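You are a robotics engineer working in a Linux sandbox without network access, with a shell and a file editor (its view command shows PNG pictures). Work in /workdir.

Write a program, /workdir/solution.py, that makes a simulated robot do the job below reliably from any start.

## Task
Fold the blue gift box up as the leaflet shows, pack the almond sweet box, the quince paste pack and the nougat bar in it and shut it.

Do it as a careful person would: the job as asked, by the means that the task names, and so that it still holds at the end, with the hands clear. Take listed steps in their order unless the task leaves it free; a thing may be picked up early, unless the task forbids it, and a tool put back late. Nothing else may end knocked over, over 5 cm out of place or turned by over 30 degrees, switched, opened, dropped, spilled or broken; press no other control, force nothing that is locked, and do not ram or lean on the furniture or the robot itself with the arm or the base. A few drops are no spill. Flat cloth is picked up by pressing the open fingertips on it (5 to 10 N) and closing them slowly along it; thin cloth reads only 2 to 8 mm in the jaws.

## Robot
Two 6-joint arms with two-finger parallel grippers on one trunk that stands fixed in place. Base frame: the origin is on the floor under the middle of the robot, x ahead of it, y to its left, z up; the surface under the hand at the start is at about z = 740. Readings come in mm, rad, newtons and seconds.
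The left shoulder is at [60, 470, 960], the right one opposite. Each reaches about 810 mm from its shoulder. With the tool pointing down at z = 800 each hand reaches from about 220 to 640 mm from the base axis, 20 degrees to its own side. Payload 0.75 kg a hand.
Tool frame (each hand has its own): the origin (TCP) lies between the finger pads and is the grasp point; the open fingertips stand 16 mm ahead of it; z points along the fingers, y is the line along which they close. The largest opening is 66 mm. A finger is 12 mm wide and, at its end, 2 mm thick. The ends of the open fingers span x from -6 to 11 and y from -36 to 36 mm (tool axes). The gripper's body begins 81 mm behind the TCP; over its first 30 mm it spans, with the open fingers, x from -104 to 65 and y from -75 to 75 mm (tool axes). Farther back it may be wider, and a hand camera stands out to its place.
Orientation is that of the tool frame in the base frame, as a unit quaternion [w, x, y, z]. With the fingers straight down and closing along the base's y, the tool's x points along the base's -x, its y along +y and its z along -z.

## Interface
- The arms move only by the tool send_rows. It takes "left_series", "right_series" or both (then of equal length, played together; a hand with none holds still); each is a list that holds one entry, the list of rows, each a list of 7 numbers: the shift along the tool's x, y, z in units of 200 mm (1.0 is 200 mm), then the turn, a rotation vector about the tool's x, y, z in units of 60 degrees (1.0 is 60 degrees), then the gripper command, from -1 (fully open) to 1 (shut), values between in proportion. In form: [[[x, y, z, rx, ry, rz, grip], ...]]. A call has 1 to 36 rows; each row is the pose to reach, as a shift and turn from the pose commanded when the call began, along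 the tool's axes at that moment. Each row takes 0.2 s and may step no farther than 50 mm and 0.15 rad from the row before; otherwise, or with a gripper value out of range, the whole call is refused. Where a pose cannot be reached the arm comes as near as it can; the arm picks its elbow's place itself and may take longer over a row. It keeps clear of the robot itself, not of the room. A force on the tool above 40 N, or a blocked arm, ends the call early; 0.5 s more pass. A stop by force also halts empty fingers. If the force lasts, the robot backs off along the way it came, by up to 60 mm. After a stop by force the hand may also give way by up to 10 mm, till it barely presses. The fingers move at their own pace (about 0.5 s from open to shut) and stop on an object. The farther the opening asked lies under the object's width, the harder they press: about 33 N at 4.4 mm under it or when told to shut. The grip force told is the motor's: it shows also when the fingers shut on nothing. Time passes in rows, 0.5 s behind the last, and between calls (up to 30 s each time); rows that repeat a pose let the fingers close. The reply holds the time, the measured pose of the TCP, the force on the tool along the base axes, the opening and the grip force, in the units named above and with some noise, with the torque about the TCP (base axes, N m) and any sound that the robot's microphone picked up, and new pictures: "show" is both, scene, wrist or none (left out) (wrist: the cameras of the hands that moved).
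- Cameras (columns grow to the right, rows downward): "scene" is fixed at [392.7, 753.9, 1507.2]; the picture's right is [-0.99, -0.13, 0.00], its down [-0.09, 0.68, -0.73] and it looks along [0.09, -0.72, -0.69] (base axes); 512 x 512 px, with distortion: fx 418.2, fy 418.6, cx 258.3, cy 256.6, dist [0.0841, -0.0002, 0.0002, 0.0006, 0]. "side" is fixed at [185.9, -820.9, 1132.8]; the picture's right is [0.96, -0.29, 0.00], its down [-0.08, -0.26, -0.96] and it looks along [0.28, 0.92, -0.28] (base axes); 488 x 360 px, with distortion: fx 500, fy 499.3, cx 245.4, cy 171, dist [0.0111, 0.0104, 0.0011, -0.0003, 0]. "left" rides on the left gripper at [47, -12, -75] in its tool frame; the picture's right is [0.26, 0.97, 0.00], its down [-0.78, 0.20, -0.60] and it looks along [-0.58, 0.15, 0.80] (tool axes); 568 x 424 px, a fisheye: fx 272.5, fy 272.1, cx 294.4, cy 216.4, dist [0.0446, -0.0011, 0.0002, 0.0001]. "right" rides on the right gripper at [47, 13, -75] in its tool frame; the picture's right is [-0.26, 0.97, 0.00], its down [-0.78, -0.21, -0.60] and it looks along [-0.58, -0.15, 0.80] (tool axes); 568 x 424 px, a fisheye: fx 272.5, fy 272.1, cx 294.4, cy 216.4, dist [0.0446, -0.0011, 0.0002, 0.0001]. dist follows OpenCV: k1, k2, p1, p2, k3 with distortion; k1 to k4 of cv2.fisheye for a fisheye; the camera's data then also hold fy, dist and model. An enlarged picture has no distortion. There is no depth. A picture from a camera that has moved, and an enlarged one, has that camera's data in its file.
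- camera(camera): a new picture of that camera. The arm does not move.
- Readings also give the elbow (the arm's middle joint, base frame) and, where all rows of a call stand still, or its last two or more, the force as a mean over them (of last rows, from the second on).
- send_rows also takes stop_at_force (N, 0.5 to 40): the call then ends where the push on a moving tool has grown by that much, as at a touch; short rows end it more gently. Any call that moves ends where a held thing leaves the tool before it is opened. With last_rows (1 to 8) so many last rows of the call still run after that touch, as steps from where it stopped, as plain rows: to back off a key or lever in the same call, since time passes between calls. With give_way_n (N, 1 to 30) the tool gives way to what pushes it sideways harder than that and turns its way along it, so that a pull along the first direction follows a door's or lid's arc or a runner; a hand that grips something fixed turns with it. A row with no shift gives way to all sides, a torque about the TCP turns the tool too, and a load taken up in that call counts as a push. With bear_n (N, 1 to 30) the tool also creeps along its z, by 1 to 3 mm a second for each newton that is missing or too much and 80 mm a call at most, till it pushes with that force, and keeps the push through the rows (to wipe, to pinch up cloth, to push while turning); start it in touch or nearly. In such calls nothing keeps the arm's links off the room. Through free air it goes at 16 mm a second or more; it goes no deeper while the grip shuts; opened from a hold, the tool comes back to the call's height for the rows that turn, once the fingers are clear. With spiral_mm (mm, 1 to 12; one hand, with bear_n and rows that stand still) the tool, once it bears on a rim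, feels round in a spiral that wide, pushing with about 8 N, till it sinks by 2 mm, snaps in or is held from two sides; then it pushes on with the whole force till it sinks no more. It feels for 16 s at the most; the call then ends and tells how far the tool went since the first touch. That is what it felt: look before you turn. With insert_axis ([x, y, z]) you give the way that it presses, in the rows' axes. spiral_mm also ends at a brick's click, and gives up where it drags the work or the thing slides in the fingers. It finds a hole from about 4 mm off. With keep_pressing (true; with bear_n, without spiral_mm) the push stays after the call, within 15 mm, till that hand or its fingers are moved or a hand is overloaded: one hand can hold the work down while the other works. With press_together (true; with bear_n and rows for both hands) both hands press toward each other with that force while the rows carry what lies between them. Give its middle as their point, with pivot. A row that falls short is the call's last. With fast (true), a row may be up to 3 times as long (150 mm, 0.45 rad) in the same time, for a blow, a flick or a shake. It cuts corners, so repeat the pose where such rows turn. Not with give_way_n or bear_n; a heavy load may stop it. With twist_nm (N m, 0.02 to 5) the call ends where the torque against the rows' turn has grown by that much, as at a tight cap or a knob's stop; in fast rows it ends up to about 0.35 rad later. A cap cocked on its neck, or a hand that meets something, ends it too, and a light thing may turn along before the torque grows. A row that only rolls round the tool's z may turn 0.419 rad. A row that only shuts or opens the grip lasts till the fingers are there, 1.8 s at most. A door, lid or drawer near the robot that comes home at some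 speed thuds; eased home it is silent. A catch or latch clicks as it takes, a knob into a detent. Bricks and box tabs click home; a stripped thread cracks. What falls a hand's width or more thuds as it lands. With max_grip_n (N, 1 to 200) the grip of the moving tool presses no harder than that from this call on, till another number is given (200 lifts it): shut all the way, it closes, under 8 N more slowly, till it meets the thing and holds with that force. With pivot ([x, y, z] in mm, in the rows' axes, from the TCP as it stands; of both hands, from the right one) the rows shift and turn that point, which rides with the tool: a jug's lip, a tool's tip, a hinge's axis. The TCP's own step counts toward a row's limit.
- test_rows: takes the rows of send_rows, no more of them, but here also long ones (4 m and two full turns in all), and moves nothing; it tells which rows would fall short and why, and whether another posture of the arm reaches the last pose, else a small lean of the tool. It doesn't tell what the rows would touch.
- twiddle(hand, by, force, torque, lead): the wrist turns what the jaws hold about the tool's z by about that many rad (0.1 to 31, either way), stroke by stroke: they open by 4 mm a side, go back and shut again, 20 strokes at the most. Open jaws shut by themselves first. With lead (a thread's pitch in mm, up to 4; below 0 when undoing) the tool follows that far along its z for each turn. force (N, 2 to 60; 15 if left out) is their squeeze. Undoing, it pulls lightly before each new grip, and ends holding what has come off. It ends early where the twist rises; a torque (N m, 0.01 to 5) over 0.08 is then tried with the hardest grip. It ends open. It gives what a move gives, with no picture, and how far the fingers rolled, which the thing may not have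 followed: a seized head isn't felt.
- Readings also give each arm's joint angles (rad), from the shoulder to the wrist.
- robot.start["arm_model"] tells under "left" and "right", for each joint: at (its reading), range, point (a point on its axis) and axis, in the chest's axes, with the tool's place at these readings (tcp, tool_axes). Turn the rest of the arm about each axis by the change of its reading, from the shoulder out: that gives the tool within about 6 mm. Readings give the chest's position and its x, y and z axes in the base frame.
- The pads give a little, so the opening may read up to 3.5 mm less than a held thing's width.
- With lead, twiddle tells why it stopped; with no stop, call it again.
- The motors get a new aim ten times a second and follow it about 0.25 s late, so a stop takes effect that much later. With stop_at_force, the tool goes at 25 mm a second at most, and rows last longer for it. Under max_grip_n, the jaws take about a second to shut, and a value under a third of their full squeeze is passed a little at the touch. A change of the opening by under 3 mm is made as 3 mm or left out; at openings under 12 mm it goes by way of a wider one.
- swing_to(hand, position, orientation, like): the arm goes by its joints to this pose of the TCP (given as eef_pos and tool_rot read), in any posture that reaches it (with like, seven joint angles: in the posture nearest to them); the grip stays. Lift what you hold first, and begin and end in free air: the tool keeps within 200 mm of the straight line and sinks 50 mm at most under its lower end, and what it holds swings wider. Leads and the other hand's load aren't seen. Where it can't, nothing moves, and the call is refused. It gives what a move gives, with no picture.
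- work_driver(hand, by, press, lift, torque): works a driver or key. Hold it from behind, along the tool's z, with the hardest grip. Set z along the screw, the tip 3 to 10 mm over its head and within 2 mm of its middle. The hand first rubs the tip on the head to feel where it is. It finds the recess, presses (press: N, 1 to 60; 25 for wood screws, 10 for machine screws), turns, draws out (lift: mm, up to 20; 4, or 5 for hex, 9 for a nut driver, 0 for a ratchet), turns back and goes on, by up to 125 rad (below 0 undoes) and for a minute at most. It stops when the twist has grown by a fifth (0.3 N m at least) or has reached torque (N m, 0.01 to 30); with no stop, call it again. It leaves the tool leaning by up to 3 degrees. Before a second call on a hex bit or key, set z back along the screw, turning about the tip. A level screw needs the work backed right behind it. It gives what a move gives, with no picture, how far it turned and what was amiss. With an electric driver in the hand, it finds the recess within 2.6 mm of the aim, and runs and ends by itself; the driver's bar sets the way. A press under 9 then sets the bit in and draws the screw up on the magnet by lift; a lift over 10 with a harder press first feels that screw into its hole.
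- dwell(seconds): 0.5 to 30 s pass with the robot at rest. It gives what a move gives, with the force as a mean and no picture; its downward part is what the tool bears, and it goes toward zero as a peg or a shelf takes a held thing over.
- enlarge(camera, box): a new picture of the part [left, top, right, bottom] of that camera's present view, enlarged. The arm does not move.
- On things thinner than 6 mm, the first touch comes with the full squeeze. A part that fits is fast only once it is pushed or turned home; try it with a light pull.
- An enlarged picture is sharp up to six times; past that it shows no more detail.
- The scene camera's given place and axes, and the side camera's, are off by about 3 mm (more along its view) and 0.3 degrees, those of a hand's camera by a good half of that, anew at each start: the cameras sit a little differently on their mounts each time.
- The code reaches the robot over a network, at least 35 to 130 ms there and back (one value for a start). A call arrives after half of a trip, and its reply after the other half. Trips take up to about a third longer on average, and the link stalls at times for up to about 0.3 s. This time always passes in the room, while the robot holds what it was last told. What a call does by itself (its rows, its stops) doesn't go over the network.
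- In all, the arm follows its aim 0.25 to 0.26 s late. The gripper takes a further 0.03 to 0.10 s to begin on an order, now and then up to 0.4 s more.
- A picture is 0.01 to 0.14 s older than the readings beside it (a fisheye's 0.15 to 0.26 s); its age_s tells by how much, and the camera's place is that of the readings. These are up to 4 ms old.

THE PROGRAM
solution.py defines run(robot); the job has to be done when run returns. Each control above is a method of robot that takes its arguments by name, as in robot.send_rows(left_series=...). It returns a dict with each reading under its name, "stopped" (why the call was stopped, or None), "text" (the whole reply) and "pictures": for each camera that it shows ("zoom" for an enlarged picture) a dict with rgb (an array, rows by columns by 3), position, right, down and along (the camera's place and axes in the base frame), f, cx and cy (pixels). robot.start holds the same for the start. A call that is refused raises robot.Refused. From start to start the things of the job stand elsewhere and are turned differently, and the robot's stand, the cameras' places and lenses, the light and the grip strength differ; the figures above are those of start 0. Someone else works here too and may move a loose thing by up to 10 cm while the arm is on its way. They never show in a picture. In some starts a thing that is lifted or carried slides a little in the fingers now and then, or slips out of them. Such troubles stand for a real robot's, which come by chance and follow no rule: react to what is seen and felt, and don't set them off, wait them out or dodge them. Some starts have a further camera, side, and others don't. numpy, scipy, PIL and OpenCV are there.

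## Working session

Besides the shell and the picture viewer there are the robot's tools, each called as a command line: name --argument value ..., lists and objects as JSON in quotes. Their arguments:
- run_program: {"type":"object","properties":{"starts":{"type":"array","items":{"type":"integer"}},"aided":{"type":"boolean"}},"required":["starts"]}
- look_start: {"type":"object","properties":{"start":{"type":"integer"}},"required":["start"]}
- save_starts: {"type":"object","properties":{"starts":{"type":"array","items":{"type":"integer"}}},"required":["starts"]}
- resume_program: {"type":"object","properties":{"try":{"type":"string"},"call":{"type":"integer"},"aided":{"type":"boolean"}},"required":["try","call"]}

Start 0 reads:
time_s: 0.0
left_eef_pos: [325.3, 137.8, 997.0]
left_tool_rot: [-0.007, 0.001, 1.0, 0.008]
left_wrist_force: [-0.5, 0.5, 0.7]
left_moment: [-0.02, -0.02, 0.01]
left_finger_gap: 66.0
left_grasp_force: 0.0
left_joint angles: [0.897, 0.251, 0.0, 1.45, 0.002, 1.463, 0.894]
left_elbow: [142.1, 367.1, 1235.9]
right_eef_pos: [357.1, -217.1, 1060.6]
right_tool_rot: [-0.008, -0.002, 1.0, -0.007]
right_wrist_force: [-0.3, 0.1, -0.9]
right_moment: [0.04, -0.01, 0.05]
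right_finger_gap: 66.0
right_grasp_force: 0.1
right_joint angles: [0.705, 0.119, 0.0, 1.421, 0.0, 1.625, 0.702]
right_elbow: [132.0, -408.9, 1251.0]
chest position: [-0.2, 0.1, 959.9]
chest axes: [[1.0, 0.0004, 0.0], [-0.0004, 1.0, 0.0], [0.0, 0.0, 1.0]]
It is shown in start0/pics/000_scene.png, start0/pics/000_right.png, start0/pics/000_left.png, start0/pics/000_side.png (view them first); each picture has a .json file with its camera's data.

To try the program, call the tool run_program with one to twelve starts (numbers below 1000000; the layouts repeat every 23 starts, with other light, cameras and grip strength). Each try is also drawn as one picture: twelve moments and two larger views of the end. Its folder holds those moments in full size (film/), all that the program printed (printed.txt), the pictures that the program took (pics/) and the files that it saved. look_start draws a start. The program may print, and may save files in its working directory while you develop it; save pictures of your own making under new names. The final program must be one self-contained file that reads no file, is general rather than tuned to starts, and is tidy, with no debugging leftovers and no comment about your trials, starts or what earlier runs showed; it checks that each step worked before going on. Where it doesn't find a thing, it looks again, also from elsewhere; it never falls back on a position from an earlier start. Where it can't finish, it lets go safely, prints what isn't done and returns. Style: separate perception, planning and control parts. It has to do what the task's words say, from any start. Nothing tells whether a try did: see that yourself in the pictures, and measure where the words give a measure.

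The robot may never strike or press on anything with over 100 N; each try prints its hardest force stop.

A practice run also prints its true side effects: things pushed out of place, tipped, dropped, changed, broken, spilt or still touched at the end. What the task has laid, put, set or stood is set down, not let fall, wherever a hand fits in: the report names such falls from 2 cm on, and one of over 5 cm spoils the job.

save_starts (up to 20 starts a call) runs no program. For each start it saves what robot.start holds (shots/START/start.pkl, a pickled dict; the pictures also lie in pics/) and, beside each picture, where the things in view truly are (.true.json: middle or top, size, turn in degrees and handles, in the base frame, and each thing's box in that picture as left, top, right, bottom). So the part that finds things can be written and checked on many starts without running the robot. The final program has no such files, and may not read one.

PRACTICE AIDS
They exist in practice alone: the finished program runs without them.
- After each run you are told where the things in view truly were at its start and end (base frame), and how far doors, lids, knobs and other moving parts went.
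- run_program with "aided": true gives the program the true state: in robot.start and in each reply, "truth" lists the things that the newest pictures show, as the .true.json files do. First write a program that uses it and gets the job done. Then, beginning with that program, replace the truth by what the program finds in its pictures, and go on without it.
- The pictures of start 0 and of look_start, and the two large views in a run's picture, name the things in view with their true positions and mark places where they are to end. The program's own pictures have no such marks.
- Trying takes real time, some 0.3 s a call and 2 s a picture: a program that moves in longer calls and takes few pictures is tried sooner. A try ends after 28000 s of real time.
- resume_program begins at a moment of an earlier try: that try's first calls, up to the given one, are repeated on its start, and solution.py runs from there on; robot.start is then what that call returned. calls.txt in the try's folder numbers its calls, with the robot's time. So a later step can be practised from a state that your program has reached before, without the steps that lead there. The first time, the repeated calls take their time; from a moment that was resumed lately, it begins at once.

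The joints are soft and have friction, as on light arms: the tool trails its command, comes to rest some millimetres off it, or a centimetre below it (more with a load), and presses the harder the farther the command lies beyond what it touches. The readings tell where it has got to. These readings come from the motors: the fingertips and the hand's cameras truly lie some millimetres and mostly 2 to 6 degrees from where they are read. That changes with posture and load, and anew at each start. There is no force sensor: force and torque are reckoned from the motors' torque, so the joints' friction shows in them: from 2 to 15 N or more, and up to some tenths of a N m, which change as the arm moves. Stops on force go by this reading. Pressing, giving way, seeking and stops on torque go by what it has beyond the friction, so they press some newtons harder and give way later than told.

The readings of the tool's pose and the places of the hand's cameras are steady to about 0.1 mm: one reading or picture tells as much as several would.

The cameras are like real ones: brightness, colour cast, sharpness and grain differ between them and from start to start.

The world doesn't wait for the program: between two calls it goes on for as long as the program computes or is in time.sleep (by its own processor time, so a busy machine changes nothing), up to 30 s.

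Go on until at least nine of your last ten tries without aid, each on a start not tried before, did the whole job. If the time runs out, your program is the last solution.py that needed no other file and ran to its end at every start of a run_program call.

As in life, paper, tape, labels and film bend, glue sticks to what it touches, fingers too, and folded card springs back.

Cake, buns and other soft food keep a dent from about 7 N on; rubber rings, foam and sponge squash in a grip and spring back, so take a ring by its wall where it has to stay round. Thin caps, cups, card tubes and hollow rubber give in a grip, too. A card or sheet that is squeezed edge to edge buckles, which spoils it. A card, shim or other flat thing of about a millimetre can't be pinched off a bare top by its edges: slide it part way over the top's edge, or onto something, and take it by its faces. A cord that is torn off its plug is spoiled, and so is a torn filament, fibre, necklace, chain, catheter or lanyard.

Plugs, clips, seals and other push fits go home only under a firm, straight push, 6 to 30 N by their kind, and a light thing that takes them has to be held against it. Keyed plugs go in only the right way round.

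```bash
cd /workdir; ls -laR . | head -60; for f in start0/pics/*.json; do echo $f; cat $f; echo; done
```

```text
.:
total 16
drwxr-xr-x  4 agent agent 4096 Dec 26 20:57 .
drwxr-xr-x 22 root  root  4096 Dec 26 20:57 ..
drwxr-xr-x  2 agent agent 4096 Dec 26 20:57 pics
drwxr-xr-x  3 agent agent 4096 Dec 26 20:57 start0

./pics:
total 8
drwxr-xr-x 2 agent agent 4096 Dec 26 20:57 .
drwxr-xr-x 4 agent agent 4096 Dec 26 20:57 ..

./start0:
total 12
drwxr-xr-x 3 agent agent 4096 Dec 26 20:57 .
drwxr-xr-x 4 agent agent 4096 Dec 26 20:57 ..
drwxr-xr-x 2 agent agent 4096 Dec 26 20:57 pics

./start0/pics:
total 1468
drwxr-xr-x 2 agent agent   4096 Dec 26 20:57 .
drwxr-xr-x 3 agent agent   4096 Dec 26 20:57 ..
-rw-r--r-- 1 agent agent    272 Jan  1  1970 000_left.json
-rw-r--r-- 1 agent agent 376313 Jan  1  1970 000_left.png
-rw-r--r-- 1 agent agent    275 Jan  1  1970 000_right.json
-rw-r--r-- 1 agent agent 390662 Jan  1  1970 000_right.png
-rw-r--r-- 1 agent agent    274 Jan  1  1970 000_scene.json
-rw-r--r-- 1 agent agent 431878 Jan  1  1970 000_scene.png
-rw-r--r-- 1 agent agent    274 Jan  1  1970 000_side.json
-rw-r--r-- 1 agent agent 270940 Jan  1  1970 000_side.png
start0/pics/000_left.json
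{"position": [279.0, 123.7, 1073.3], "right": [-0.2535, 0.9672, 0.0182], "down": [0.7843, 0.1945, 0.5891], "along": [0.5662, 0.1636, -0.8079], "f": 272.5, "cx": 294.4, "cy": 216.4, "fy": 272.1, "dist": [0.0446, -0.0011, 0.0002, 0.0001], "model": "fisheye", "age_s": 0.188}
start0/pics/000_right.json
{"position": [310.7, -203.3, 1137.3], "right": [0.2526, 0.9674, -0.0195], "down": [0.7859, -0.1934, 0.5873], "along": [0.5644, -0.1636, -0.8091], "f": 272.5, "cx": 294.4, "cy": 216.4, "fy": 272.1, "dist": [0.0446, -0.0011, 0.0002, 0.0001], "model": "fisheye", "age_s": 0.218}
start0/pics/000_scene.json
{"position": [392.7, 753.9, 1507.2], "right": [-0.992, -0.1261, 0.0], "down": [-0.0864, 0.6797, -0.7284], "along": [0.0918, -0.7225, -0.6852], "f": 418.2, "cx": 258.3, "cy": 256.6, "fy": 418.6, "dist": [0.0841, -0.0002, 0.0002, 0.0006, 0], "model": "radial", "age_s": 0.051}
start0/pics/000_side.json
{"position": [185.9, -820.9, 1132.8], "right": [0.9568, -0.2907, 0.0], "down": [-0.0799, -0.2631, -0.9615], "along": [0.2795, 0.9199, -0.275], "f": 500.0, "cx": 245.4, "cy": 171.0, "fy": 499.3, "dist": [0.0111, 0.0104, 0.0011, -0.0003, 0], "model": "radial", "age_s": 0.038}
```

View /workdir/start0/pics/000_scene.png

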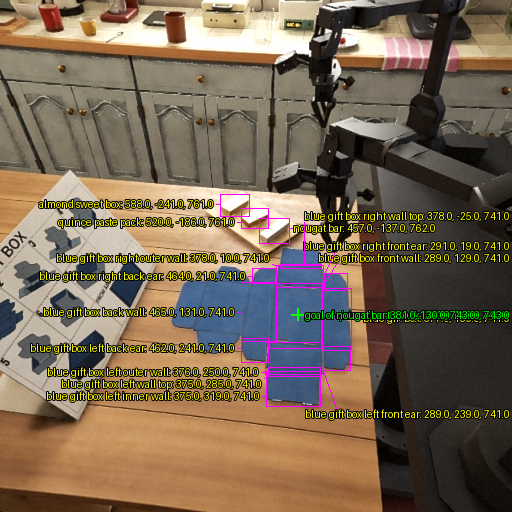

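View /workdir/start0/pics/000_right.png

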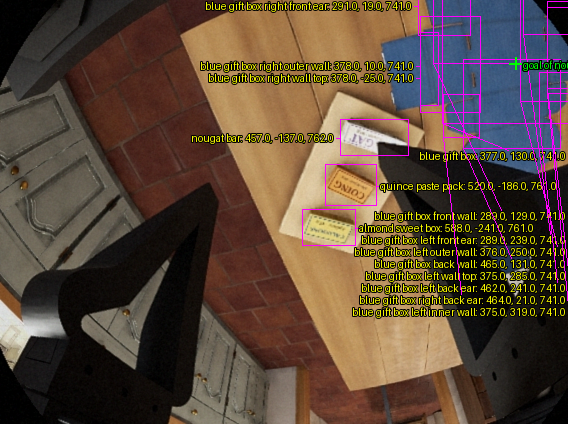

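View /workdir/start0/pics/000_left.png

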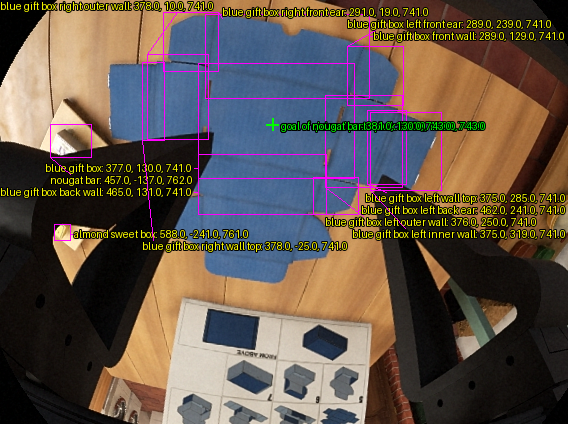

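View /workdir/start0/pics/000_side.png

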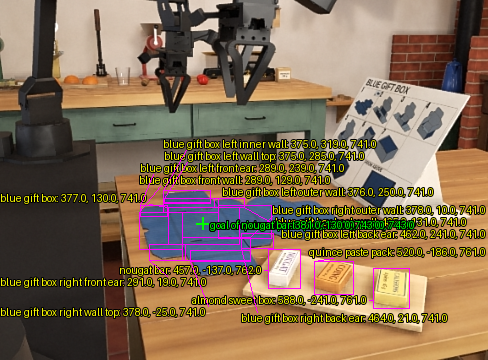

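save_starts --starts '[0,1,2,3,4,5,6,7,8,9,10,11,12,13,14,15,16,17,18,19]'

```text
shots/0: start.pkl, pics/000_scene.true.json, pics/000_right.true.json, pics/000_left.true.json, pics/000_side.true.json
shots/1: start.pkl, pics/000_scene.true.json, pics/000_right.true.json, pics/000_left.true.json, pics/000_side.true.json
shots/2: start.pkl, pics/000_scene.true.json, pics/000_right.true.json, pics/000_left.true.json, pics/000_side.true.json
shots/3: start.pkl, pics/000_scene.true.json, pics/000_right.true.json, pics/000_left.true.json, pics/000_side.true.json
shots/4: start.pkl, pics/000_scene.true.json, pics/000_right.true.json, pics/000_left.true.json, pics/000_side.true.json
shots/5: start.pkl, pics/000_scene.true.json, pics/000_right.true.json, pics/000_left.true.json, pics/000_side.true.json
shots/6: start.pkl, pics/000_scene.true.json, pics/000_right.true.json, pics/000_left.true.json, pics/000_side.true.json
shots/7: start.pkl, pics/000_scene.true.json, pics/000_right.true.json, pics/000_left.true.json, pics/000_side.true.json
shots/8: start.pkl, pics/000_scene.true.json, pics/000_right.true.json, pics/000_left.true.json, pics/000_side.true.json
shots/9: start.pkl, pics/000_scene.true.json, pics/000_right.true.json, pics/000_left.true.json, pics/000_side.true.json
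shots/10: start.pkl, pics/000_scene.true.json, pics/000_right.true.json, pics/000_left.true.json, pics/000_side.true.json
shots/11: start.pkl, pics/000_scene.true.json, pics/000_right.true.json, pics/000_left.true.json, pics/000_side.true.json
shots/12: start.pkl, pics/000_scene.true.json, pics/000_right.true.json, pics/000_left.true.json, pics/000_side.true.json
shots/13: start.pkl, pics/000_scene.true.json, pics/000_right.true.json, pics/000_left.true.json, pics/000_side.true.json
shots/14: start.pkl, pics/000_scene.true.json, pics/000_right.true.json, pics/000_left.true.json, pics/000_side.true.json
shots/15: start.pkl, pics/000_scene.true.json, pics/000_right.true.json, pics/000_left.true.json, pics/000_side.true.json
shots/16: start.pkl, pics/000_scene.true.json, pics/000_right.true.json, pics/000_left.true.json, pics/000_side.true.json
shots/17: start.pkl, pics/000_scene.true.json, pics/000_right.true.json, pics/000_left.true.json, pics/000_side.true.json
shots/18: start.pkl, pics/000_scene.true.json, pics/000_right.true.json, pics/000_left.true.json, pics/000_side.true.json
shots/19: start.pkl, pics/000_scene.true.json, pics/000_right.true.json, pics/000_left.true.json, pics/000_side.true.json
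```

save_starts --starts '[20,21,22]'

```text
shots/20: start.pkl, pics/000_scene.true.json, pics/000_right.true.json, pics/000_left.true.json, pics/000_side.true.json
shots/21: start.pkl, pics/000_scene.true.json, pics/000_right.true.json, pics/000_left.true.json, pics/000_side.true.json
shots/22: start.pkl, pics/000_scene.true.json, pics/000_right.true.json, pics/000_left.true.json, pics/000_side.true.json
```

```bash
cd /workdir; ls -R shots/0; cat shots/0/pics/000_scene.true.json; echo; python3 -c "
import pickle
s=pickle.load(open('shots/0/start.pkl','rb'))
for k,v in s.items():
    if k=='pictures':
        for c,p in v.items():
            print(c,{a:(b if a!='rgb' else b.shape) for a,b in p.items()})
    else: print(k,':',v)
"; nproc; free -g; python3 -V; pip list 2>/dev/null
```

```text
shots/0:
pics
start.pkl

shots/0/pics:
000_left.json
000_left.png
000_left.true.json
000_right.json
000_right.png
000_right.true.json
000_scene.json
000_scene.png
000_scene.true.json
000_side.json
000_side.png
000_side.true.json
{"time_s": 0.0, "things": [{"name": "blue gift box", "centre": [377.0, 130.0, 741.0], "size": [176.0, 113.0, 3.0], "yaw": -90.0, "tilt": 0, "foot_top_z": [740.0, 743.0], "box": [269, 283, 322, 348]}, {"name": "almond sweet box", "centre": [588.0, -241.0, 761.0], "size": [80.0, 45.0, 18.0], "yaw": -126.0, "tilt": 0, "foot_top_z": [752.0, 770.0], "box": [220, 194, 249, 216]}, {"name": "blue gift box inside", "top": [381.0, 130.0, 743.0], "size": [132.0, 86.0], "yaw": -90.0}, {"name": "quince paste pack", "centre": [520.0, -186.0, 761.0], "size": [70.0, 40.0, 18.0], "yaw": -135.0, "tilt": 0, "foot_top_z": [752.0, 770.0], "box": [241, 208, 268, 228]}, {"name": "nougat bar", "centre": [457.0, -137.0, 762.0], "size": [95.0, 30.0, 20.0], "yaw": -125.0, "tilt":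 0, "foot_top_z": [752.0, 772.0], "box": [259, 218, 289, 243]}, {"name": "blue gift box front wall", "centre": [289.0, 129.0, 741.0], "moves": "turns", "axis": [-0.01, 1.0, 0.0], "pivot": [320.0, 130.0, 741.0], "now": 0.0, "shut_open": [90.0, 0.0], "box": [321, 288, 351, 350]}, {"name": "blue gift box left front ear", "centre": [289.0, 239.0, 741.0], "handles": [[293.0, 259.0, 741.0]], "moves": "turns", "axis": [1.0, 0.01, 0.0], "pivot": [287.0, 214.0, 741.0], "now": -0.0, "shut_open": [90.0, 0.0], "box": [323, 346, 350, 370]}, {"name": "blue gift box left outer wall", "centre": [376.0, 250.0, 741.0], "moves": "turns", "axis": [1.0, 0.01, 0.0], "pivot": [376.0, 218.0, 741.0], "now": -0.0, "shut_open": [90.0, 0.0], "box": [265, 342, 323, 374]}, {"name": "blue gift box right front ear", "centre": [291.0, 19.0, 741.0], "handles": [[295.0, 0.0, 741.0]], "moves": "turns", "axis": [-1.0, -0.01, 0.0], "pivot": [289.0, 44.0, 741.0], "now": -0.0, "shut_open": [90.0, 0.0], "box": [324, 273, 347, 290]}, {"name": "blue gift box back wall", "centre": [465.0, 131.0, 741.0], "moves": "turns", "axis": [0.01, -1.0, 0.0], "pivot": [433.0, 130.0, 741.0], "now": -0.0, "shut_open": [90.0, 0.0], "box": [241, 282, 276, 341]}, {"name": "blue gift box right outer wall", "centre": [378.0, 10.0, 741.0], "moves": "turns", "axis": [-1.0, -0.01, 0.0], "pivot": [377.0, 42.0, 741.0], "now": -0.0, "shut_open": [90.0, 0.0], "box": [276, 265, 323, 287]}, {"name": "blue gift box left wall top", "centre": [375.0, 285.0, 741.0], "moves": "turns", "axis": [1.0, 0.01, 0.0], "pivot": [375.0, 281.0, 741.0], "now": 0.0, "shut_open": [90.0, 0.0], "box": [268, 367, 320, 376]}, {"name": "blue gift box left back ear", "centre": [462.0, 241.0, 741.0], "handles": [[458.0, 260.0, 741.0]], "moves": "turns", "axis": [1.0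, 0.01, 0.0], "pivot": [465.0, 216.0, 741.0], "now": 0.0, "shut_open": [90.0, 0.0], "box": [241, 338, 268, 362]}, {"name": "blue gift box right wall top", "centre": [378.0, -25.0, 741.0], "moves": "turns", "axis": [-1.0, -0.01, 0.0], "pivot": [378.0, -21.0, 741.0], "now": 0.0, "shut_open": [90.0, 0.0], "box": [280, 264, 321, 268]}, {"name": "blue gift box right back ear", "centre": [464.0, 21.0, 741.0], "handles": [[460.0, 1.0, 741.0]], "moves": "turns", "axis": [-1.0, -0.01, 0.0], "pivot": [466.0, 46.0, 741.0], "now": 0.0, "shut_open": [90.0, 0.0], "box": [252, 268, 276, 283]}, {"name": "blue gift box left inner wall", "centre": [375.0, 319.0, 741.0], "handles": [[375.0, 342.0, 741.0]], "moves": "turns", "axis": [1.0, 0.01, 0.0], "pivot": [375.0, 288.0, 741.0], "now": 0.0, "shut_open": [90.0, 0.0], "box": [266, 371, 320, 406]}]}
stopped : None
text : time_s: 0.0
left_eef_pos: [325.3, 137.8, 997.0]
left_tool_rot: [-0.007, 0.001, 1.0, 0.008]
left_wrist_force: [-0.5, 0.5, 0.7]
left_moment: [-0.02, -0.02, 0.01]
left_finger_gap: 66.0
left_grasp_force: 0.0
left_joint angles: [0.897, 0.251, 0.0, 1.45, 0.002, 1.463, 0.894]
left_elbow: [142.1, 367.1, 1235.9]
right_eef_pos: [357.1, -217.1, 1060.6]
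right_tool_rot: [-0.008, -0.002, 1.0, -0.007]
right_wrist_force: [-0.3, 0.1, -0.9]
right_moment: [0.04, -0.01, 0.05]
right_finger_gap: 66.0
right_grasp_force: 0.1
right_joint angles: [0.705, 0.119, 0.0, 1.421, 0.0, 1.625, 0.702]
right_elbow: [132.0, -408.9, 1251.0]
chest position: [-0.2, 0.1, 959.9]
chest axes: [[1.0, 0.0004, 0.0], [-0.0004, 1.0, 0.0], [0.0, 0.0, 1.0]]
time_s : 0.0
left_eef_pos : [325.3, 137.8, 997.0]
left_tool_rot : [-0.007, 0.001, 1.0, 0.008]
left_wrist_force : [-0.5, 0.5, 0.7]
left_moment : [-0.02, -0.02, 0.01]
left_finger_gap : 66.0
left_grasp_force : 0.0
left_joint angles : [0.897, 0.251, 0.0, 1.45, 0.002, 1.463, 0.894]
left_elbow : [142.1, 367.1, 1235.9]
right_eef_pos : [357.1, -217.1, 1060.6]
right_tool_rot : [-0.008, -0.002, 1.0, -0.007]
right_wrist_force : [-0.3, 0.1, -0.9]
right_moment : [0.04, -0.01, 0.05]
right_finger_gap : 66.0
right_grasp_force : 0.1
right_joint angles : [0.705, 0.119, 0.0, 1.421, 0.0, 1.625, 0.702]
right_elbow : [132.0, -408.9, 1251.0]
chest position : [-0.2, 0.1, 959.9]
chest axes : [[1.0, 0.0004, 0.0], [-0.0004, 1.0, 0.0], [0.0, 0.0, 1.0]]
scene {'position': array([ 392.7,  753.9, 1507.2]), 'right': array([-0.992 , -0.1261,  0.    ]), 'down': array([-0.0864,  0.6797, -0.7284]), 'along': array([ 0.0918, -0.7225, -0.6852]), 'f': 418.2, 'cx': 258.3, 'cy': 256.6, 'fy': 418.6, 'dist': array([ 0.0841, -0.0002,  0.0002,  0.0006,  0.    ]), 'model': 'radial', 'age_s': 0.051, 'rgb': (512, 512, 3)}
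right {'position': array([ 310.7, -203.3, 1137.3]), 'right': array([ 0.2526,  0.9674, -0.0195]), 'down': array([ 0.7859, -0.1934,  0.5873]), 'along': array([ 0.5644, -0.1636, -0.8091]), 'f': 272.5, 'cx': 294.4, 'cy': 216.4, 'fy': 272.1, 'dist': array([ 0.0446, -0.0011,  0.0002,  0.0001]), 'model': 'fisheye', 'age_s': 0.218, 'rgb': (424, 568, 3)}
left {'position': array([ 279. ,  123.7, 1073.3]), 'right': array([-0.2535,  0.9672,  0.0182]), 'down': array([0.7843, 0.1945, 0.5891]), 'along': array([ 0.5662,  0.1636, -0.8079]), 'f': 272.5, 'cx': 294.4, 'cy': 216.4, 'fy': 272.1, 'dist': array([ 0.0446, -0.0011,  0.0002,  0.0001]), 'model': 'fisheye', 'age_s': 0.188, 'rgb': (424, 568, 3)}
side {'position': array([ 185.9, -820.9, 1132.8]), 'right': array([ 0.9568, -0.2907,  0.    ]), 'down': array([-0.0799, -0.2631, -0.9615]), 'along': array([ 0.2795,  0.9199, -0.275 ]), 'f': 500.0, 'cx': 245.4, 'cy': 171.0, 'fy': 499.3, 'dist': array([ 0.0111,  0.0104,  0.0011, -0.0003,  0.    ]), 'model': 'radial', 'age_s': 0.038, 'rgb': (360, 488, 3)}
arm_model : {'left': {'at': [0.89675, 0.25098, 0.0, 1.45054, 0.0014, 1.46224, 0.89343], 'range': [[-3.05433, 3.05433], [-1.81514, 1.22173], [0.0, 0.0], [0.03491, 3.10669], [-3.05433, 3.05433], [-1.8326, 2.19911], [-3.05433, 3.05433]], 'point': [[60.0, 470.0, -48.1], [60.0, 470.0, 0.0], [60.0, 470.0, 0.0], [142.5, 366.7, 275.8], [266.2, 211.8, 249.8], [328.1, 134.3, 236.7], [326.6, 136.0, 132.0]], 'axis': [[0.0, 0.0, -1.0], [0.7813, 0.6241, 0.0], [0.0, 0.0, 0.0], [0.7813, 0.6241, 0.0], [-0.6188, 0.7747, 0.1303], [0.7812, 0.6242, -0.0014], [0.0149, -0.0164, 0.9998]], 'slides': [False, False, False, False, False, False, False], 'tcp': [325.2, 137.6, 37.0], 'tool_axes': [[-0.9999, 0.0024, 0.0141], [0.0026, 0.9999, 0.0163], [-0.0141, 0.0164, -0.9998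]]}, 'right': {'at': [0.70511, 0.11851, 0.0, 1.42122, 0.00017, 1.62438, 0.70092], 'range': [[-3.05433, 3.05433], [-1.81514, 1.22173], [0.0, 0.0], [0.03491, 3.10669], [-3.05433, 3.05433], [-1.8326, 2.19911], [-3.05433, 3.05433]], 'point': [[60.0, -470.0, -48.0], [60.0, -470.0, 0.0], [60.0, -470.0, 0.0], [132.0, -408.7, 290.9], [284.3, -279.1, 297.1], [360.4, -214.4, 300.2], [358.6, -215.9, 195.5]], 'axis': [[0.0, 0.0, 1.0], [-0.6481, 0.7616, 0.0], [0.0, 0.0, 0.0], [-0.6481, 0.7616, 0.0], [0.7612, 0.6478, 0.0311], [-0.6481, 0.7616, 0.0001], [-0.0172, -0.0145, -0.9997]], 'slides': [False, False, False, False, False, False, False], 'tcp': [357.0, -217.3, 100.5], 'tool_axes': [[-0.9999, -0.0031, 0.0165], [-0.0034, 0.9999, -0.0144], [-0.0164, -0.0145, -0.9998]]}}
2
               total        used        free      shared  buff/cache   available
Mem:               3           0           3           0           0           3
Swap:              0           0           0
Python 3.13.15
```

```bash
cd /workdir; python3 -c "
import numpy, scipy, cv2, PIL; print(numpy.__version__, scipy.__version__, cv2.__version__, PIL.__version__)
try:
    import matplotlib; print('mpl', matplotlib.__version__)
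except Exception as e: print(e)
try:
    import mujoco; print('mj')
except Exception as e: print(e)
"
mkdir -p tools view
cat > tools/mont.py <<'E'
import sys, cv2, numpy as np
def mont(files, cols, out, scale=1.0, label=True):
    ims=[cv2.imread(f) for f in files]
    ims=[(i if i is not None else np.zeros((100,100,3),np.uint8)) for i in ims]
    h=max(i.shape[0] for i in ims); w=max(i.shape[1] for i in ims)
    rows=(len(ims)+cols-1)//cols
    M=np.zeros((rows*h,cols*w,3),np.uint8)
    for k,(i,f) in enumerate(zip(ims,files)):
        i=i.copy()
        if label: cv2.putText(i,f[-32:],(3,14),0,0.45,(0,255,255),1)
        M[(k//cols)*h:(k//cols)*h+i.shape[0],(k%cols)*w:(k%cols)*w+i.shape[1]]=i
    if scale!=1: M=cv2.resize(M,None,fx=scale,fy=scale,interpolation=cv2.INTER_AREA if scale<1 else cv2.INTER_CUBIC)
    cv2.imwrite(out,M)
if __name__=='__main__':
    mont(sys.argv[4:],int(sys.argv[2]),sys.argv[1],float(sys.argv[3]))
E
python3 tools/mont.py view/a.png 4 0.8 $(for i in 0 1 2 3 4 5 6 7 8 9 10 11; do echo shots/$i/pics/000_scene.png; done)
python3 tools/mont.py view/b.png 4 0.8 $(for i in 12 13 14 15 16 17 18 19 20 21 22; do echo shots/$i/pics/000_scene.png; done)
python3 - <<'E'
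import json,glob
for i in range(23):
    th={}
    for f in glob.glob(f'shots/{i}/pics/*.true.json'):
        for t in json.load(open(f))['things']: th[t['name']]=t
    print(i, [(n.split()[0], th[n]['centre'], th[n]['size'], th[n]['yaw']) for n in ['blue gift box','almond sweet box','quince paste pack','nougat bar'] if n in th], len(th))
allth={}
for i in range(1):
    for f in glob.glob(f'shots/{i}/pics/*.true.json'):
        for t in json.load(open(f))['things']: allth[t['name']]=t
for n,t in allth.items(): print({k:v for k,v in t.items() if k!='box'})
E
```

```text
2.3.5 1.16.1 4.12.0 12.3.0
No module named 'matplotlib'
mj
0 [('blue', [377.0, 130.0, 741.0], [176.0, 113.0, 3.0], -90.0), ('almond', [588.0, -241.0, 761.0], [80.0, 45.0, 18.0], -126.0), ('quince', [520.0, -186.0, 761.0], [70.0, 40.0, 18.0], -135.0), ('nougat', [457.0, -137.0, 762.0], [95.0, 30.0, 20.0], -125.0)] 16
1 [('blue', [344.0, 244.0, 741.0], [176.0, 113.0, 3.0], -80.0), ('almond', [403.0, -191.0, 761.0], [80.0, 45.0, 18.0], 134.0), ('quince', [469.0, -134.0, 761.0], [70.0, 40.0, 18.0], 125.0), ('nougat', [529.0, -81.0, 762.0], [95.0, 30.0, 20.0], 135.0)] 16
2 [('blue', [387.0, 148.0, 741.0], [176.0, 113.0, 3.0], -126.0), ('almond', [348.0, -175.0, 761.0], [80.0, 45.0, 18.0], 18.0), ('quince', [371.0, -259.0, 761.0], [70.0, 40.0, 18.0], 9.0), ('nougat', [392.0, -336.0, 762.0], [95.0, 30.0, 20.0], 19.0)] 16
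3 [('blue', [328.0, 274.0, 741.0], [176.0, 113.0, 3.0], -70.0), ('almond', [386.0, -71.0, 761.0], [80.0, 45.0, 18.0], -18.0), ('quince', [354.0, -152.0, 761.0], [70.0, 40.0, 18.0], -27.0), ('nougat', [325.0, -226.0, 762.0], [95.0, 30.0, 20.0], -17.0)] 16
4 [('blue', [343.0, 133.0, 741.0], [176.0, 113.0, 3.0], -127.0), ('almond', [461.0, -297.0, 761.0], [80.0, 45.0, 18.0], 102.0), ('quince', [547.0, -283.0, 761.0], [70.0, 40.0, 18.0], 93.0), ('nougat', [626.0, -270.0, 762.0], [95.0, 30.0, 20.0], 103.0)] 16
5 [('blue', [415.0, 146.0, 741.0], [176.0, 113.0, 3.0], -77.0), ('almond', [433.0, -162.0, 761.0], [80.0, 45.0, 18.0], -2.0), ('quince', [425.0, -249.0, 761.0], [70.0, 40.0, 18.0], -11.0), ('nougat', [418.0, -328.0, 762.0], [95.0, 30.0, 20.0], -1.0)] 16
6 [('blue', [430.0, 238.0, 741.0], [176.0, 113.0, 3.0], -77.0), ('almond', [361.0, -80.0, 761.0], [80.0, 45.0, 18.0], 78.0), ('quince', [445.0, -103.0, 761.0], [70.0, 40.0, 18.0], 69.0), ('nougat', [523.0, -123.0, 762.0], [95.0, 30.0, 20.0], 79.0)] 16
7 [('blue', [398.0, 234.0, 741.0], [176.0, 113.0, 3.0], -79.0), ('almond', [513.0, -158.0, 761.0], [80.0, 45.0, 18.0], -115.0), ('quince', [436.0, -118.0, 761.0], [70.0, 40.0, 18.0], -124.0), ('nougat', [365.0, -81.0, 762.0], [95.0, 30.0, 20.0], -114.0)] 16
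8 [('blue', [290.0, 206.0, 741.0], [176.0, 113.0, 3.0], -71.0), ('almond', [416.0, -123.0, 761.0], [80.0, 45.0, 18.0], -36.0), ('quince', [362.0, -190.0, 761.0], [70.0, 40.0, 18.0], -45.0), ('nougat', [312.0, -253.0, 762.0], [95.0, 30.0, 20.0], -35.0)] 16
9 [('blue', [333.0, 51.0, 741.0], [176.0, 113.0, 3.0], -66.0), ('almond', [384.0, -351.0, 761.0], [80.0, 45.0, 18.0], 99.0), ('quince', [471.0, -341.0, 761.0], [70.0, 40.0, 18.0], 90.0), ('nougat', [550.0, -332.0, 762.0], [95.0, 30.0, 20.0], 100.0)] 16
10 [('blue', [304.0, 183.0, 741.0], [176.0, 113.0, 3.0], -67.0), ('almond', [316.0, -270.0, 761.0], [80.0, 45.0, 18.0], -180.0), ('quince', [321.0, -183.0, 761.0], [70.0, 40.0, 18.0], 171.0), ('nougat', [325.0, -103.0, 762.0], [95.0, 30.0, 20.0], -179.0)] 16
11 [('blue', [317.0, 205.0, 741.0], [176.0, 113.0, 3.0], -105.0), ('almond', [373.0, -206.0, 761.0], [80.0, 45.0, 18.0], 111.0), ('quince', [456.0, -180.0, 761.0], [70.0, 40.0, 18.0], 102.0), ('nougat', [532.0, -155.0, 762.0], [95.0, 30.0, 20.0], 112.0)] 16
12 [('blue', [402.0, 135.0, 741.0], [176.0, 113.0, 3.0], -71.0), ('almond', [540.0, -279.0, 761.0], [80.0, 45.0, 18.0], -117.0), ('quince', [465.0, -236.0, 761.0], [70.0, 40.0, 18.0], -126.0), ('nougat', [396.0, -196.0, 762.0], [95.0, 30.0, 20.0], -116.0)] 16
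13 [('blue', [296.0, 82.0, 741.0], [176.0, 113.0, 3.0], -105.0), ('almond', [484.0, -257.0, 761.0], [80.0, 45.0, 18.0], -54.0), ('quince', [411.0, -304.0, 761.0], [70.0, 40.0, 18.0], -63.0), ('nougat', [344.0, -348.0, 762.0], [95.0, 30.0, 20.0], -53.0)] 16
14 [('blue', [313.0, 25.0, 741.0], [176.0, 113.0, 3.0], -97.0), ('almond', [564.0, -273.0, 761.0], [80.0, 45.0, 18.0], -92.0), ('quince', [478.0, -266.0, 761.0], [70.0, 40.0, 18.0], -101.0), ('nougat', [398.0, -258.0, 762.0], [95.0, 30.0, 20.0], -91.0)] 16
15 [('blue', [306.0, 134.0, 741.0], [176.0, 113.0, 3.0], -100.0), ('almond', [354.0, -319.0, 761.0], [80.0, 45.0, 18.0], -175.0), ('quince', [351.0, -232.0, 761.0], [70.0, 40.0, 18.0], 176.0), ('nougat', [349.0, -152.0, 762.0], [95.0, 30.0, 20.0], -174.0)] 16
16 [('blue', [373.0, 126.0, 741.0], [176.0, 113.0, 3.0], -59.0), ('almond', [386.0, -162.0, 761.0], [80.0, 45.0, 18.0], 7.0), ('quince', [391.0, -248.0, 761.0], [70.0, 40.0, 18.0], -2.0), ('nougat', [396.0, -328.0, 762.0], [95.0, 30.0, 20.0], 8.0)] 16
17 [('blue', [379.0, 237.0, 741.0], [176.0, 113.0, 3.0], -80.0), ('almond', [492.0, -142.0, 761.0], [80.0, 45.0, 18.0], -53.0), ('quince', [420.0, -190.0, 761.0], [70.0, 40.0, 18.0], -62.0), ('nougat', [353.0, -235.0, 762.0], [95.0, 30.0, 20.0], -52.0)] 16
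18 [('blue', [346.0, 144.0, 741.0], [176.0, 113.0, 3.0], -87.0), ('almond', [467.0, -165.0, 761.0], [80.0, 45.0, 18.0], 55.0), ('quince', [535.0, -219.0, 761.0], [70.0, 40.0, 18.0], 46.0), ('nougat', [598.0, -268.0, 762.0], [95.0, 30.0, 20.0], 56.0)] 16
19 [('blue', [354.0, 156.0, 741.0], [176.0, 113.0, 3.0], -83.0), ('almond', [466.0, -239.0, 761.0], [80.0, 45.0, 18.0], -103.0), ('quince', [382.0, -215.0, 761.0], [70.0, 40.0, 18.0], -112.0), ('nougat', [305.0, -193.0, 762.0], [95.0, 30.0, 20.0], -102.0)] 16
20 [('blue', [385.0, 37.0, 741.0], [176.0, 113.0, 3.0], -26.0), ('almond', [477.0, -306.0, 761.0], [80.0, 45.0, 18.0], -105.0), ('quince', [394.0, -280.0, 761.0], [70.0, 40.0, 18.0], -114.0), ('nougat', [318.0, -255.0, 762.0], [95.0, 30.0, 20.0], -104.0)] 16
21 [('blue', [316.0, 220.0, 741.0], [176.0, 113.0, 3.0], -122.0), ('almond', [503.0, -137.0, 761.0], [80.0, 45.0, 18.0], -74.0), ('quince', [418.0, -156.0, 761.0], [70.0, 40.0, 18.0], -83.0), ('nougat', [340.0, -174.0, 762.0], [95.0, 30.0, 20.0], -73.0)] 16
22 [('blue', [345.0, 209.0, 741.0], [176.0, 113.0, 3.0], -53.0), ('almond', [324.0, -103.0, 761.0], [80.0, 45.0, 18.0], 75.0), ('quince', [406.0, -130.0, 761.0], [70.0, 40.0, 18.0], 66.0), ('nougat', [482.0, -155.0, 762.0], [95.0, 30.0, 20.0], 76.0)] 16
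{'name': 'blue gift box', 'centre': [377.0, 130.0, 741.0], 'size': [176.0, 113.0, 3.0], 'yaw': -90.0, 'tilt': 0, 'foot_top_z': [740.0, 743.0]}
{'name': 'almond sweet box', 'centre': [588.0, -241.0, 761.0], 'size': [80.0, 45.0, 18.0], 'yaw': -126.0, 'tilt': 0, 'foot_top_z': [752.0, 770.0]}
{'name': 'blue gift box inside', 'top': [381.0, 130.0, 743.0], 'size': [132.0, 86.0], 'yaw': -90.0}
{'name': 'quince paste pack', 'centre': [520.0, -186.0, 761.0], 'size': [70.0, 40.0, 18.0], 'yaw': -135.0, 'tilt': 0, 'foot_top_z': [752.0, 770.0]}
{'name': 'nougat bar', 'centre': [457.0, -137.0, 762.0], 'size': [95.0, 30.0, 20.0], 'yaw': -125.0, 'tilt': 0, 'foot_top_z': [752.0, 772.0]}
{'name': 'blue gift box front wall', 'centre': [289.0, 129.0, 741.0], 'moves': 'turns', 'axis': [-0.01, 1.0, 0.0], 'pivot': [320.0, 130.0, 741.0], 'now': 0.0, 'shut_open': [90.0, 0.0]}
{'name': 'blue gift box left front ear', 'centre': [289.0, 239.0, 741.0], 'handles': [[293.0, 259.0, 741.0]], 'moves': 'turns', 'axis': [1.0, 0.01, 0.0], 'pivot': [287.0, 214.0, 741.0], 'now': -0.0, 'shut_open': [90.0, 0.0]}
{'name': 'blue gift box left outer wall', 'centre': [376.0, 250.0, 741.0], 'moves': 'turns', 'axis': [1.0, 0.01, 0.0], 'pivot': [376.0, 218.0, 741.0], 'now': -0.0, 'shut_open': [90.0, 0.0]}
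{'name': 'blue gift box right front ear', 'centre': [291.0, 19.0, 741.0], 'handles': [[295.0, 0.0, 741.0]], 'moves': 'turns', 'axis': [-1.0, -0.01, 0.0], 'pivot': [289.0, 44.0, 741.0], 'now': -0.0, 'shut_open': [90.0, 0.0]}
{'name': 'blue gift box back wall', 'centre': [465.0, 131.0, 741.0], 'moves': 'turns', 'axis': [0.01, -1.0, 0.0], 'pivot': [433.0, 130.0, 741.0], 'now': -0.0, 'shut_open': [90.0, 0.0]}
{'name': 'blue gift box right outer wall', 'centre': [378.0, 10.0, 741.0], 'moves': 'turns', 'axis': [-1.0, -0.01, 0.0], 'pivot': [377.0, 42.0, 741.0], 'now': -0.0, 'shut_open': [90.0, 0.0]}
{'name': 'blue gift box left wall top', 'centre': [375.0, 285.0, 741.0], 'moves': 'turns', 'axis': [1.0, 0.01, 0.0], 'pivot': [375.0, 281.0, 741.0], 'now': 0.0, 'shut_open': [90.0, 0.0]}
{'name': 'blue gift box left back ear', 'centre': [462.0, 241.0, 741.0], 'handles': [[458.0, 260.0, 741.0]], 'moves': 'turns', 'axis': [1.0, 0.01, 0.0], 'pivot': [465.0, 216.0, 741.0], 'now': 0.0, 'shut_open': [90.0, 0.0]}
{'name': 'blue gift box right wall top', 'centre': [378.0, -25.0, 741.0], 'moves': 'turns', 'axis': [-1.0, -0.01, 0.0], 'pivot': [378.0, -21.0, 741.0], 'now': 0.0, 'shut_open': [90.0, 0.0]}
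{'name': 'blue gift box right back ear', 'centre': [464.0, 21.0, 741.0], 'handles': [[460.0, 1.0, 741.0]], 'moves': 'turns', 'axis': [-1.0, -0.01, 0.0], 'pivot': [466.0, 46.0, 741.0], 'now': 0.0, 'shut_open': [90.0, 0.0]}
{'name': 'blue gift box left inner wall', 'centre': [375.0, 319.0, 741.0], 'handles': [[375.0, 342.0, 741.0]], 'moves': 'turns', 'axis': [1.0, 0.01, 0.0], 'pivot': [375.0, 288.0, 741.0], 'now': 0.0, 'shut_open': [90.0, 0.0]}
```

View /workdir/view/a.png

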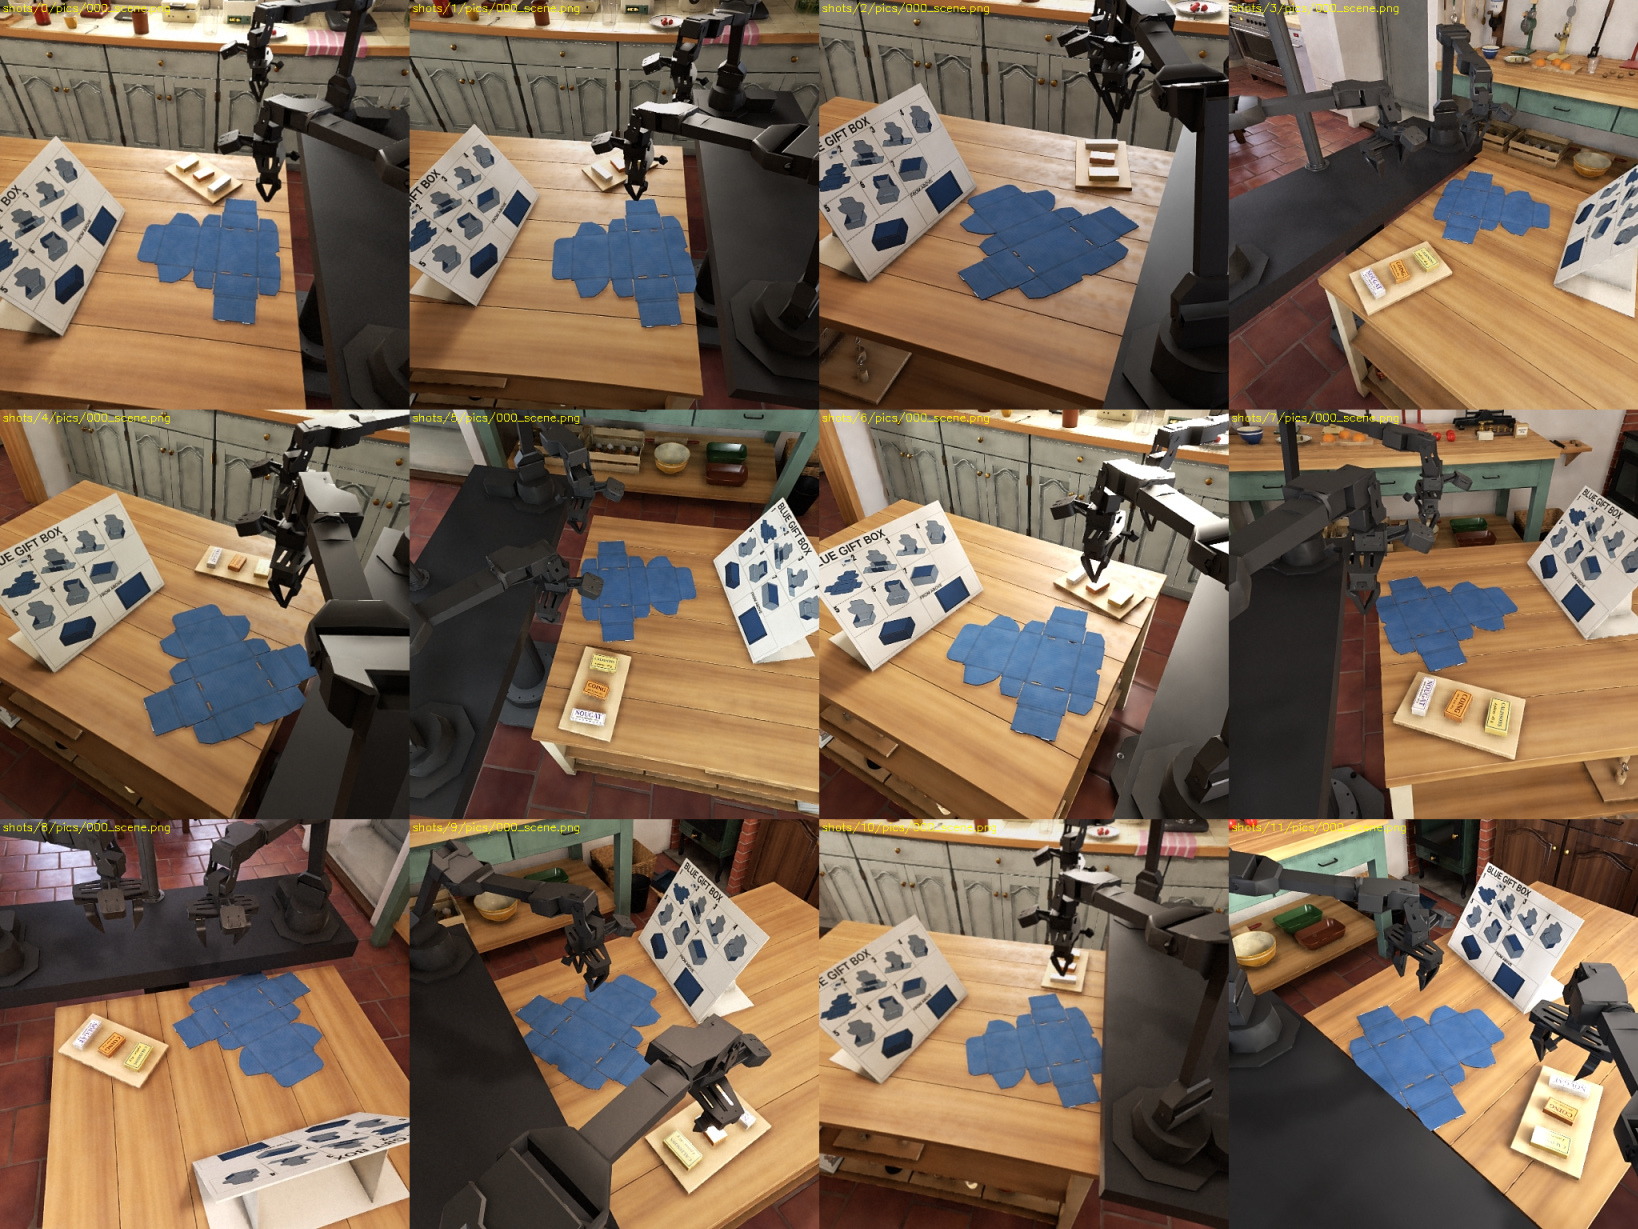

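View /workdir/view/b.png

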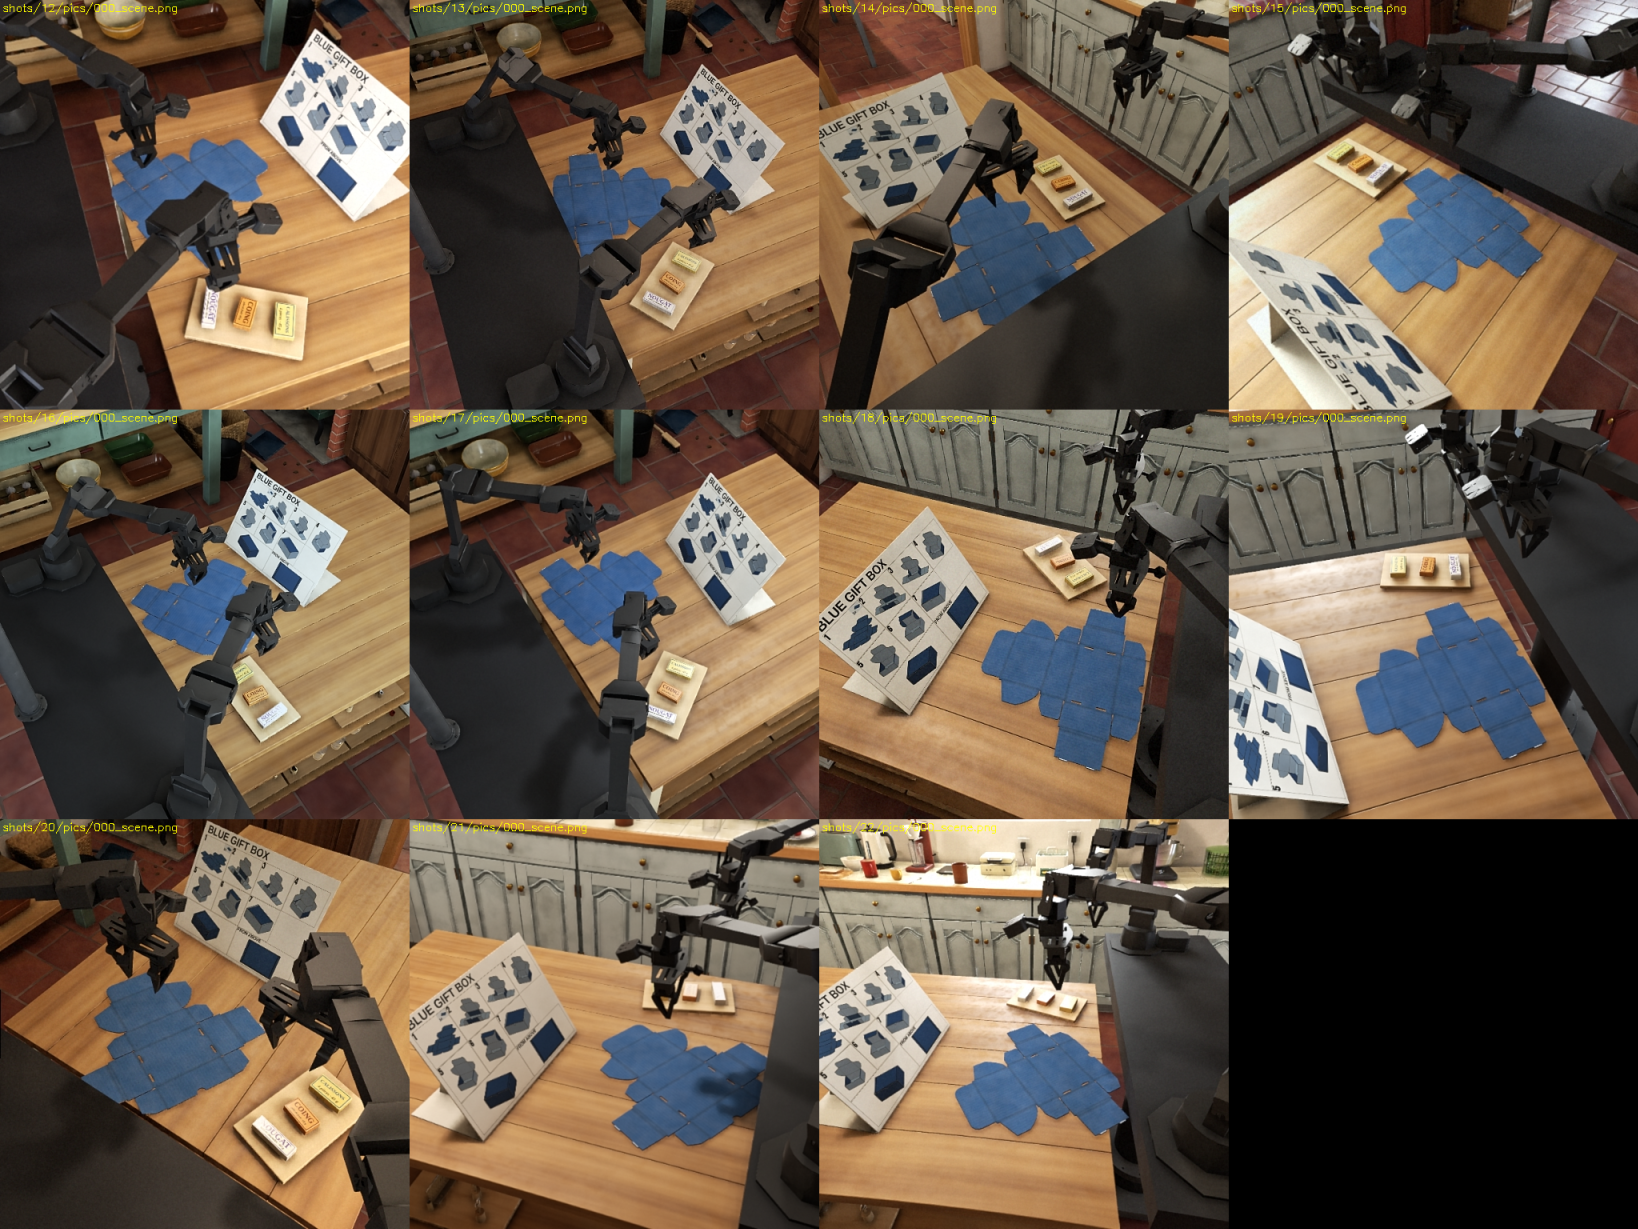

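```bash
cd /workdir; cat > solution.py <<'E'
import numpy as np, cv2
def run(robot):
    print(robot.start.get('truth'))
    def z(cam, box, name):
        r=robot.enlarge(camera=cam, box=box)
        p=r['pictures']['zoom']
        print(name,{k:(v if k!='rgb' else v.shape) for k,v in p.items()}, r['text'][:300])
        cv2.imwrite(name+'.png', p['rgb'][...,::-1])
    z('side',[330,60,488,218],'leaf_all')
    z('side',[345,90,415,160],'leaf_a')
    z('side',[400,90,470,160],'leaf_b')
    z('side',[335,130,445,210],'leaf_c')
    z('scene',[165,235,360,415],'blank')
    z('left',[170,280,380,424],'leaf_l')
    z('left',[100,0,450,300],'blank_l')
E
```

```text
(no output)
```

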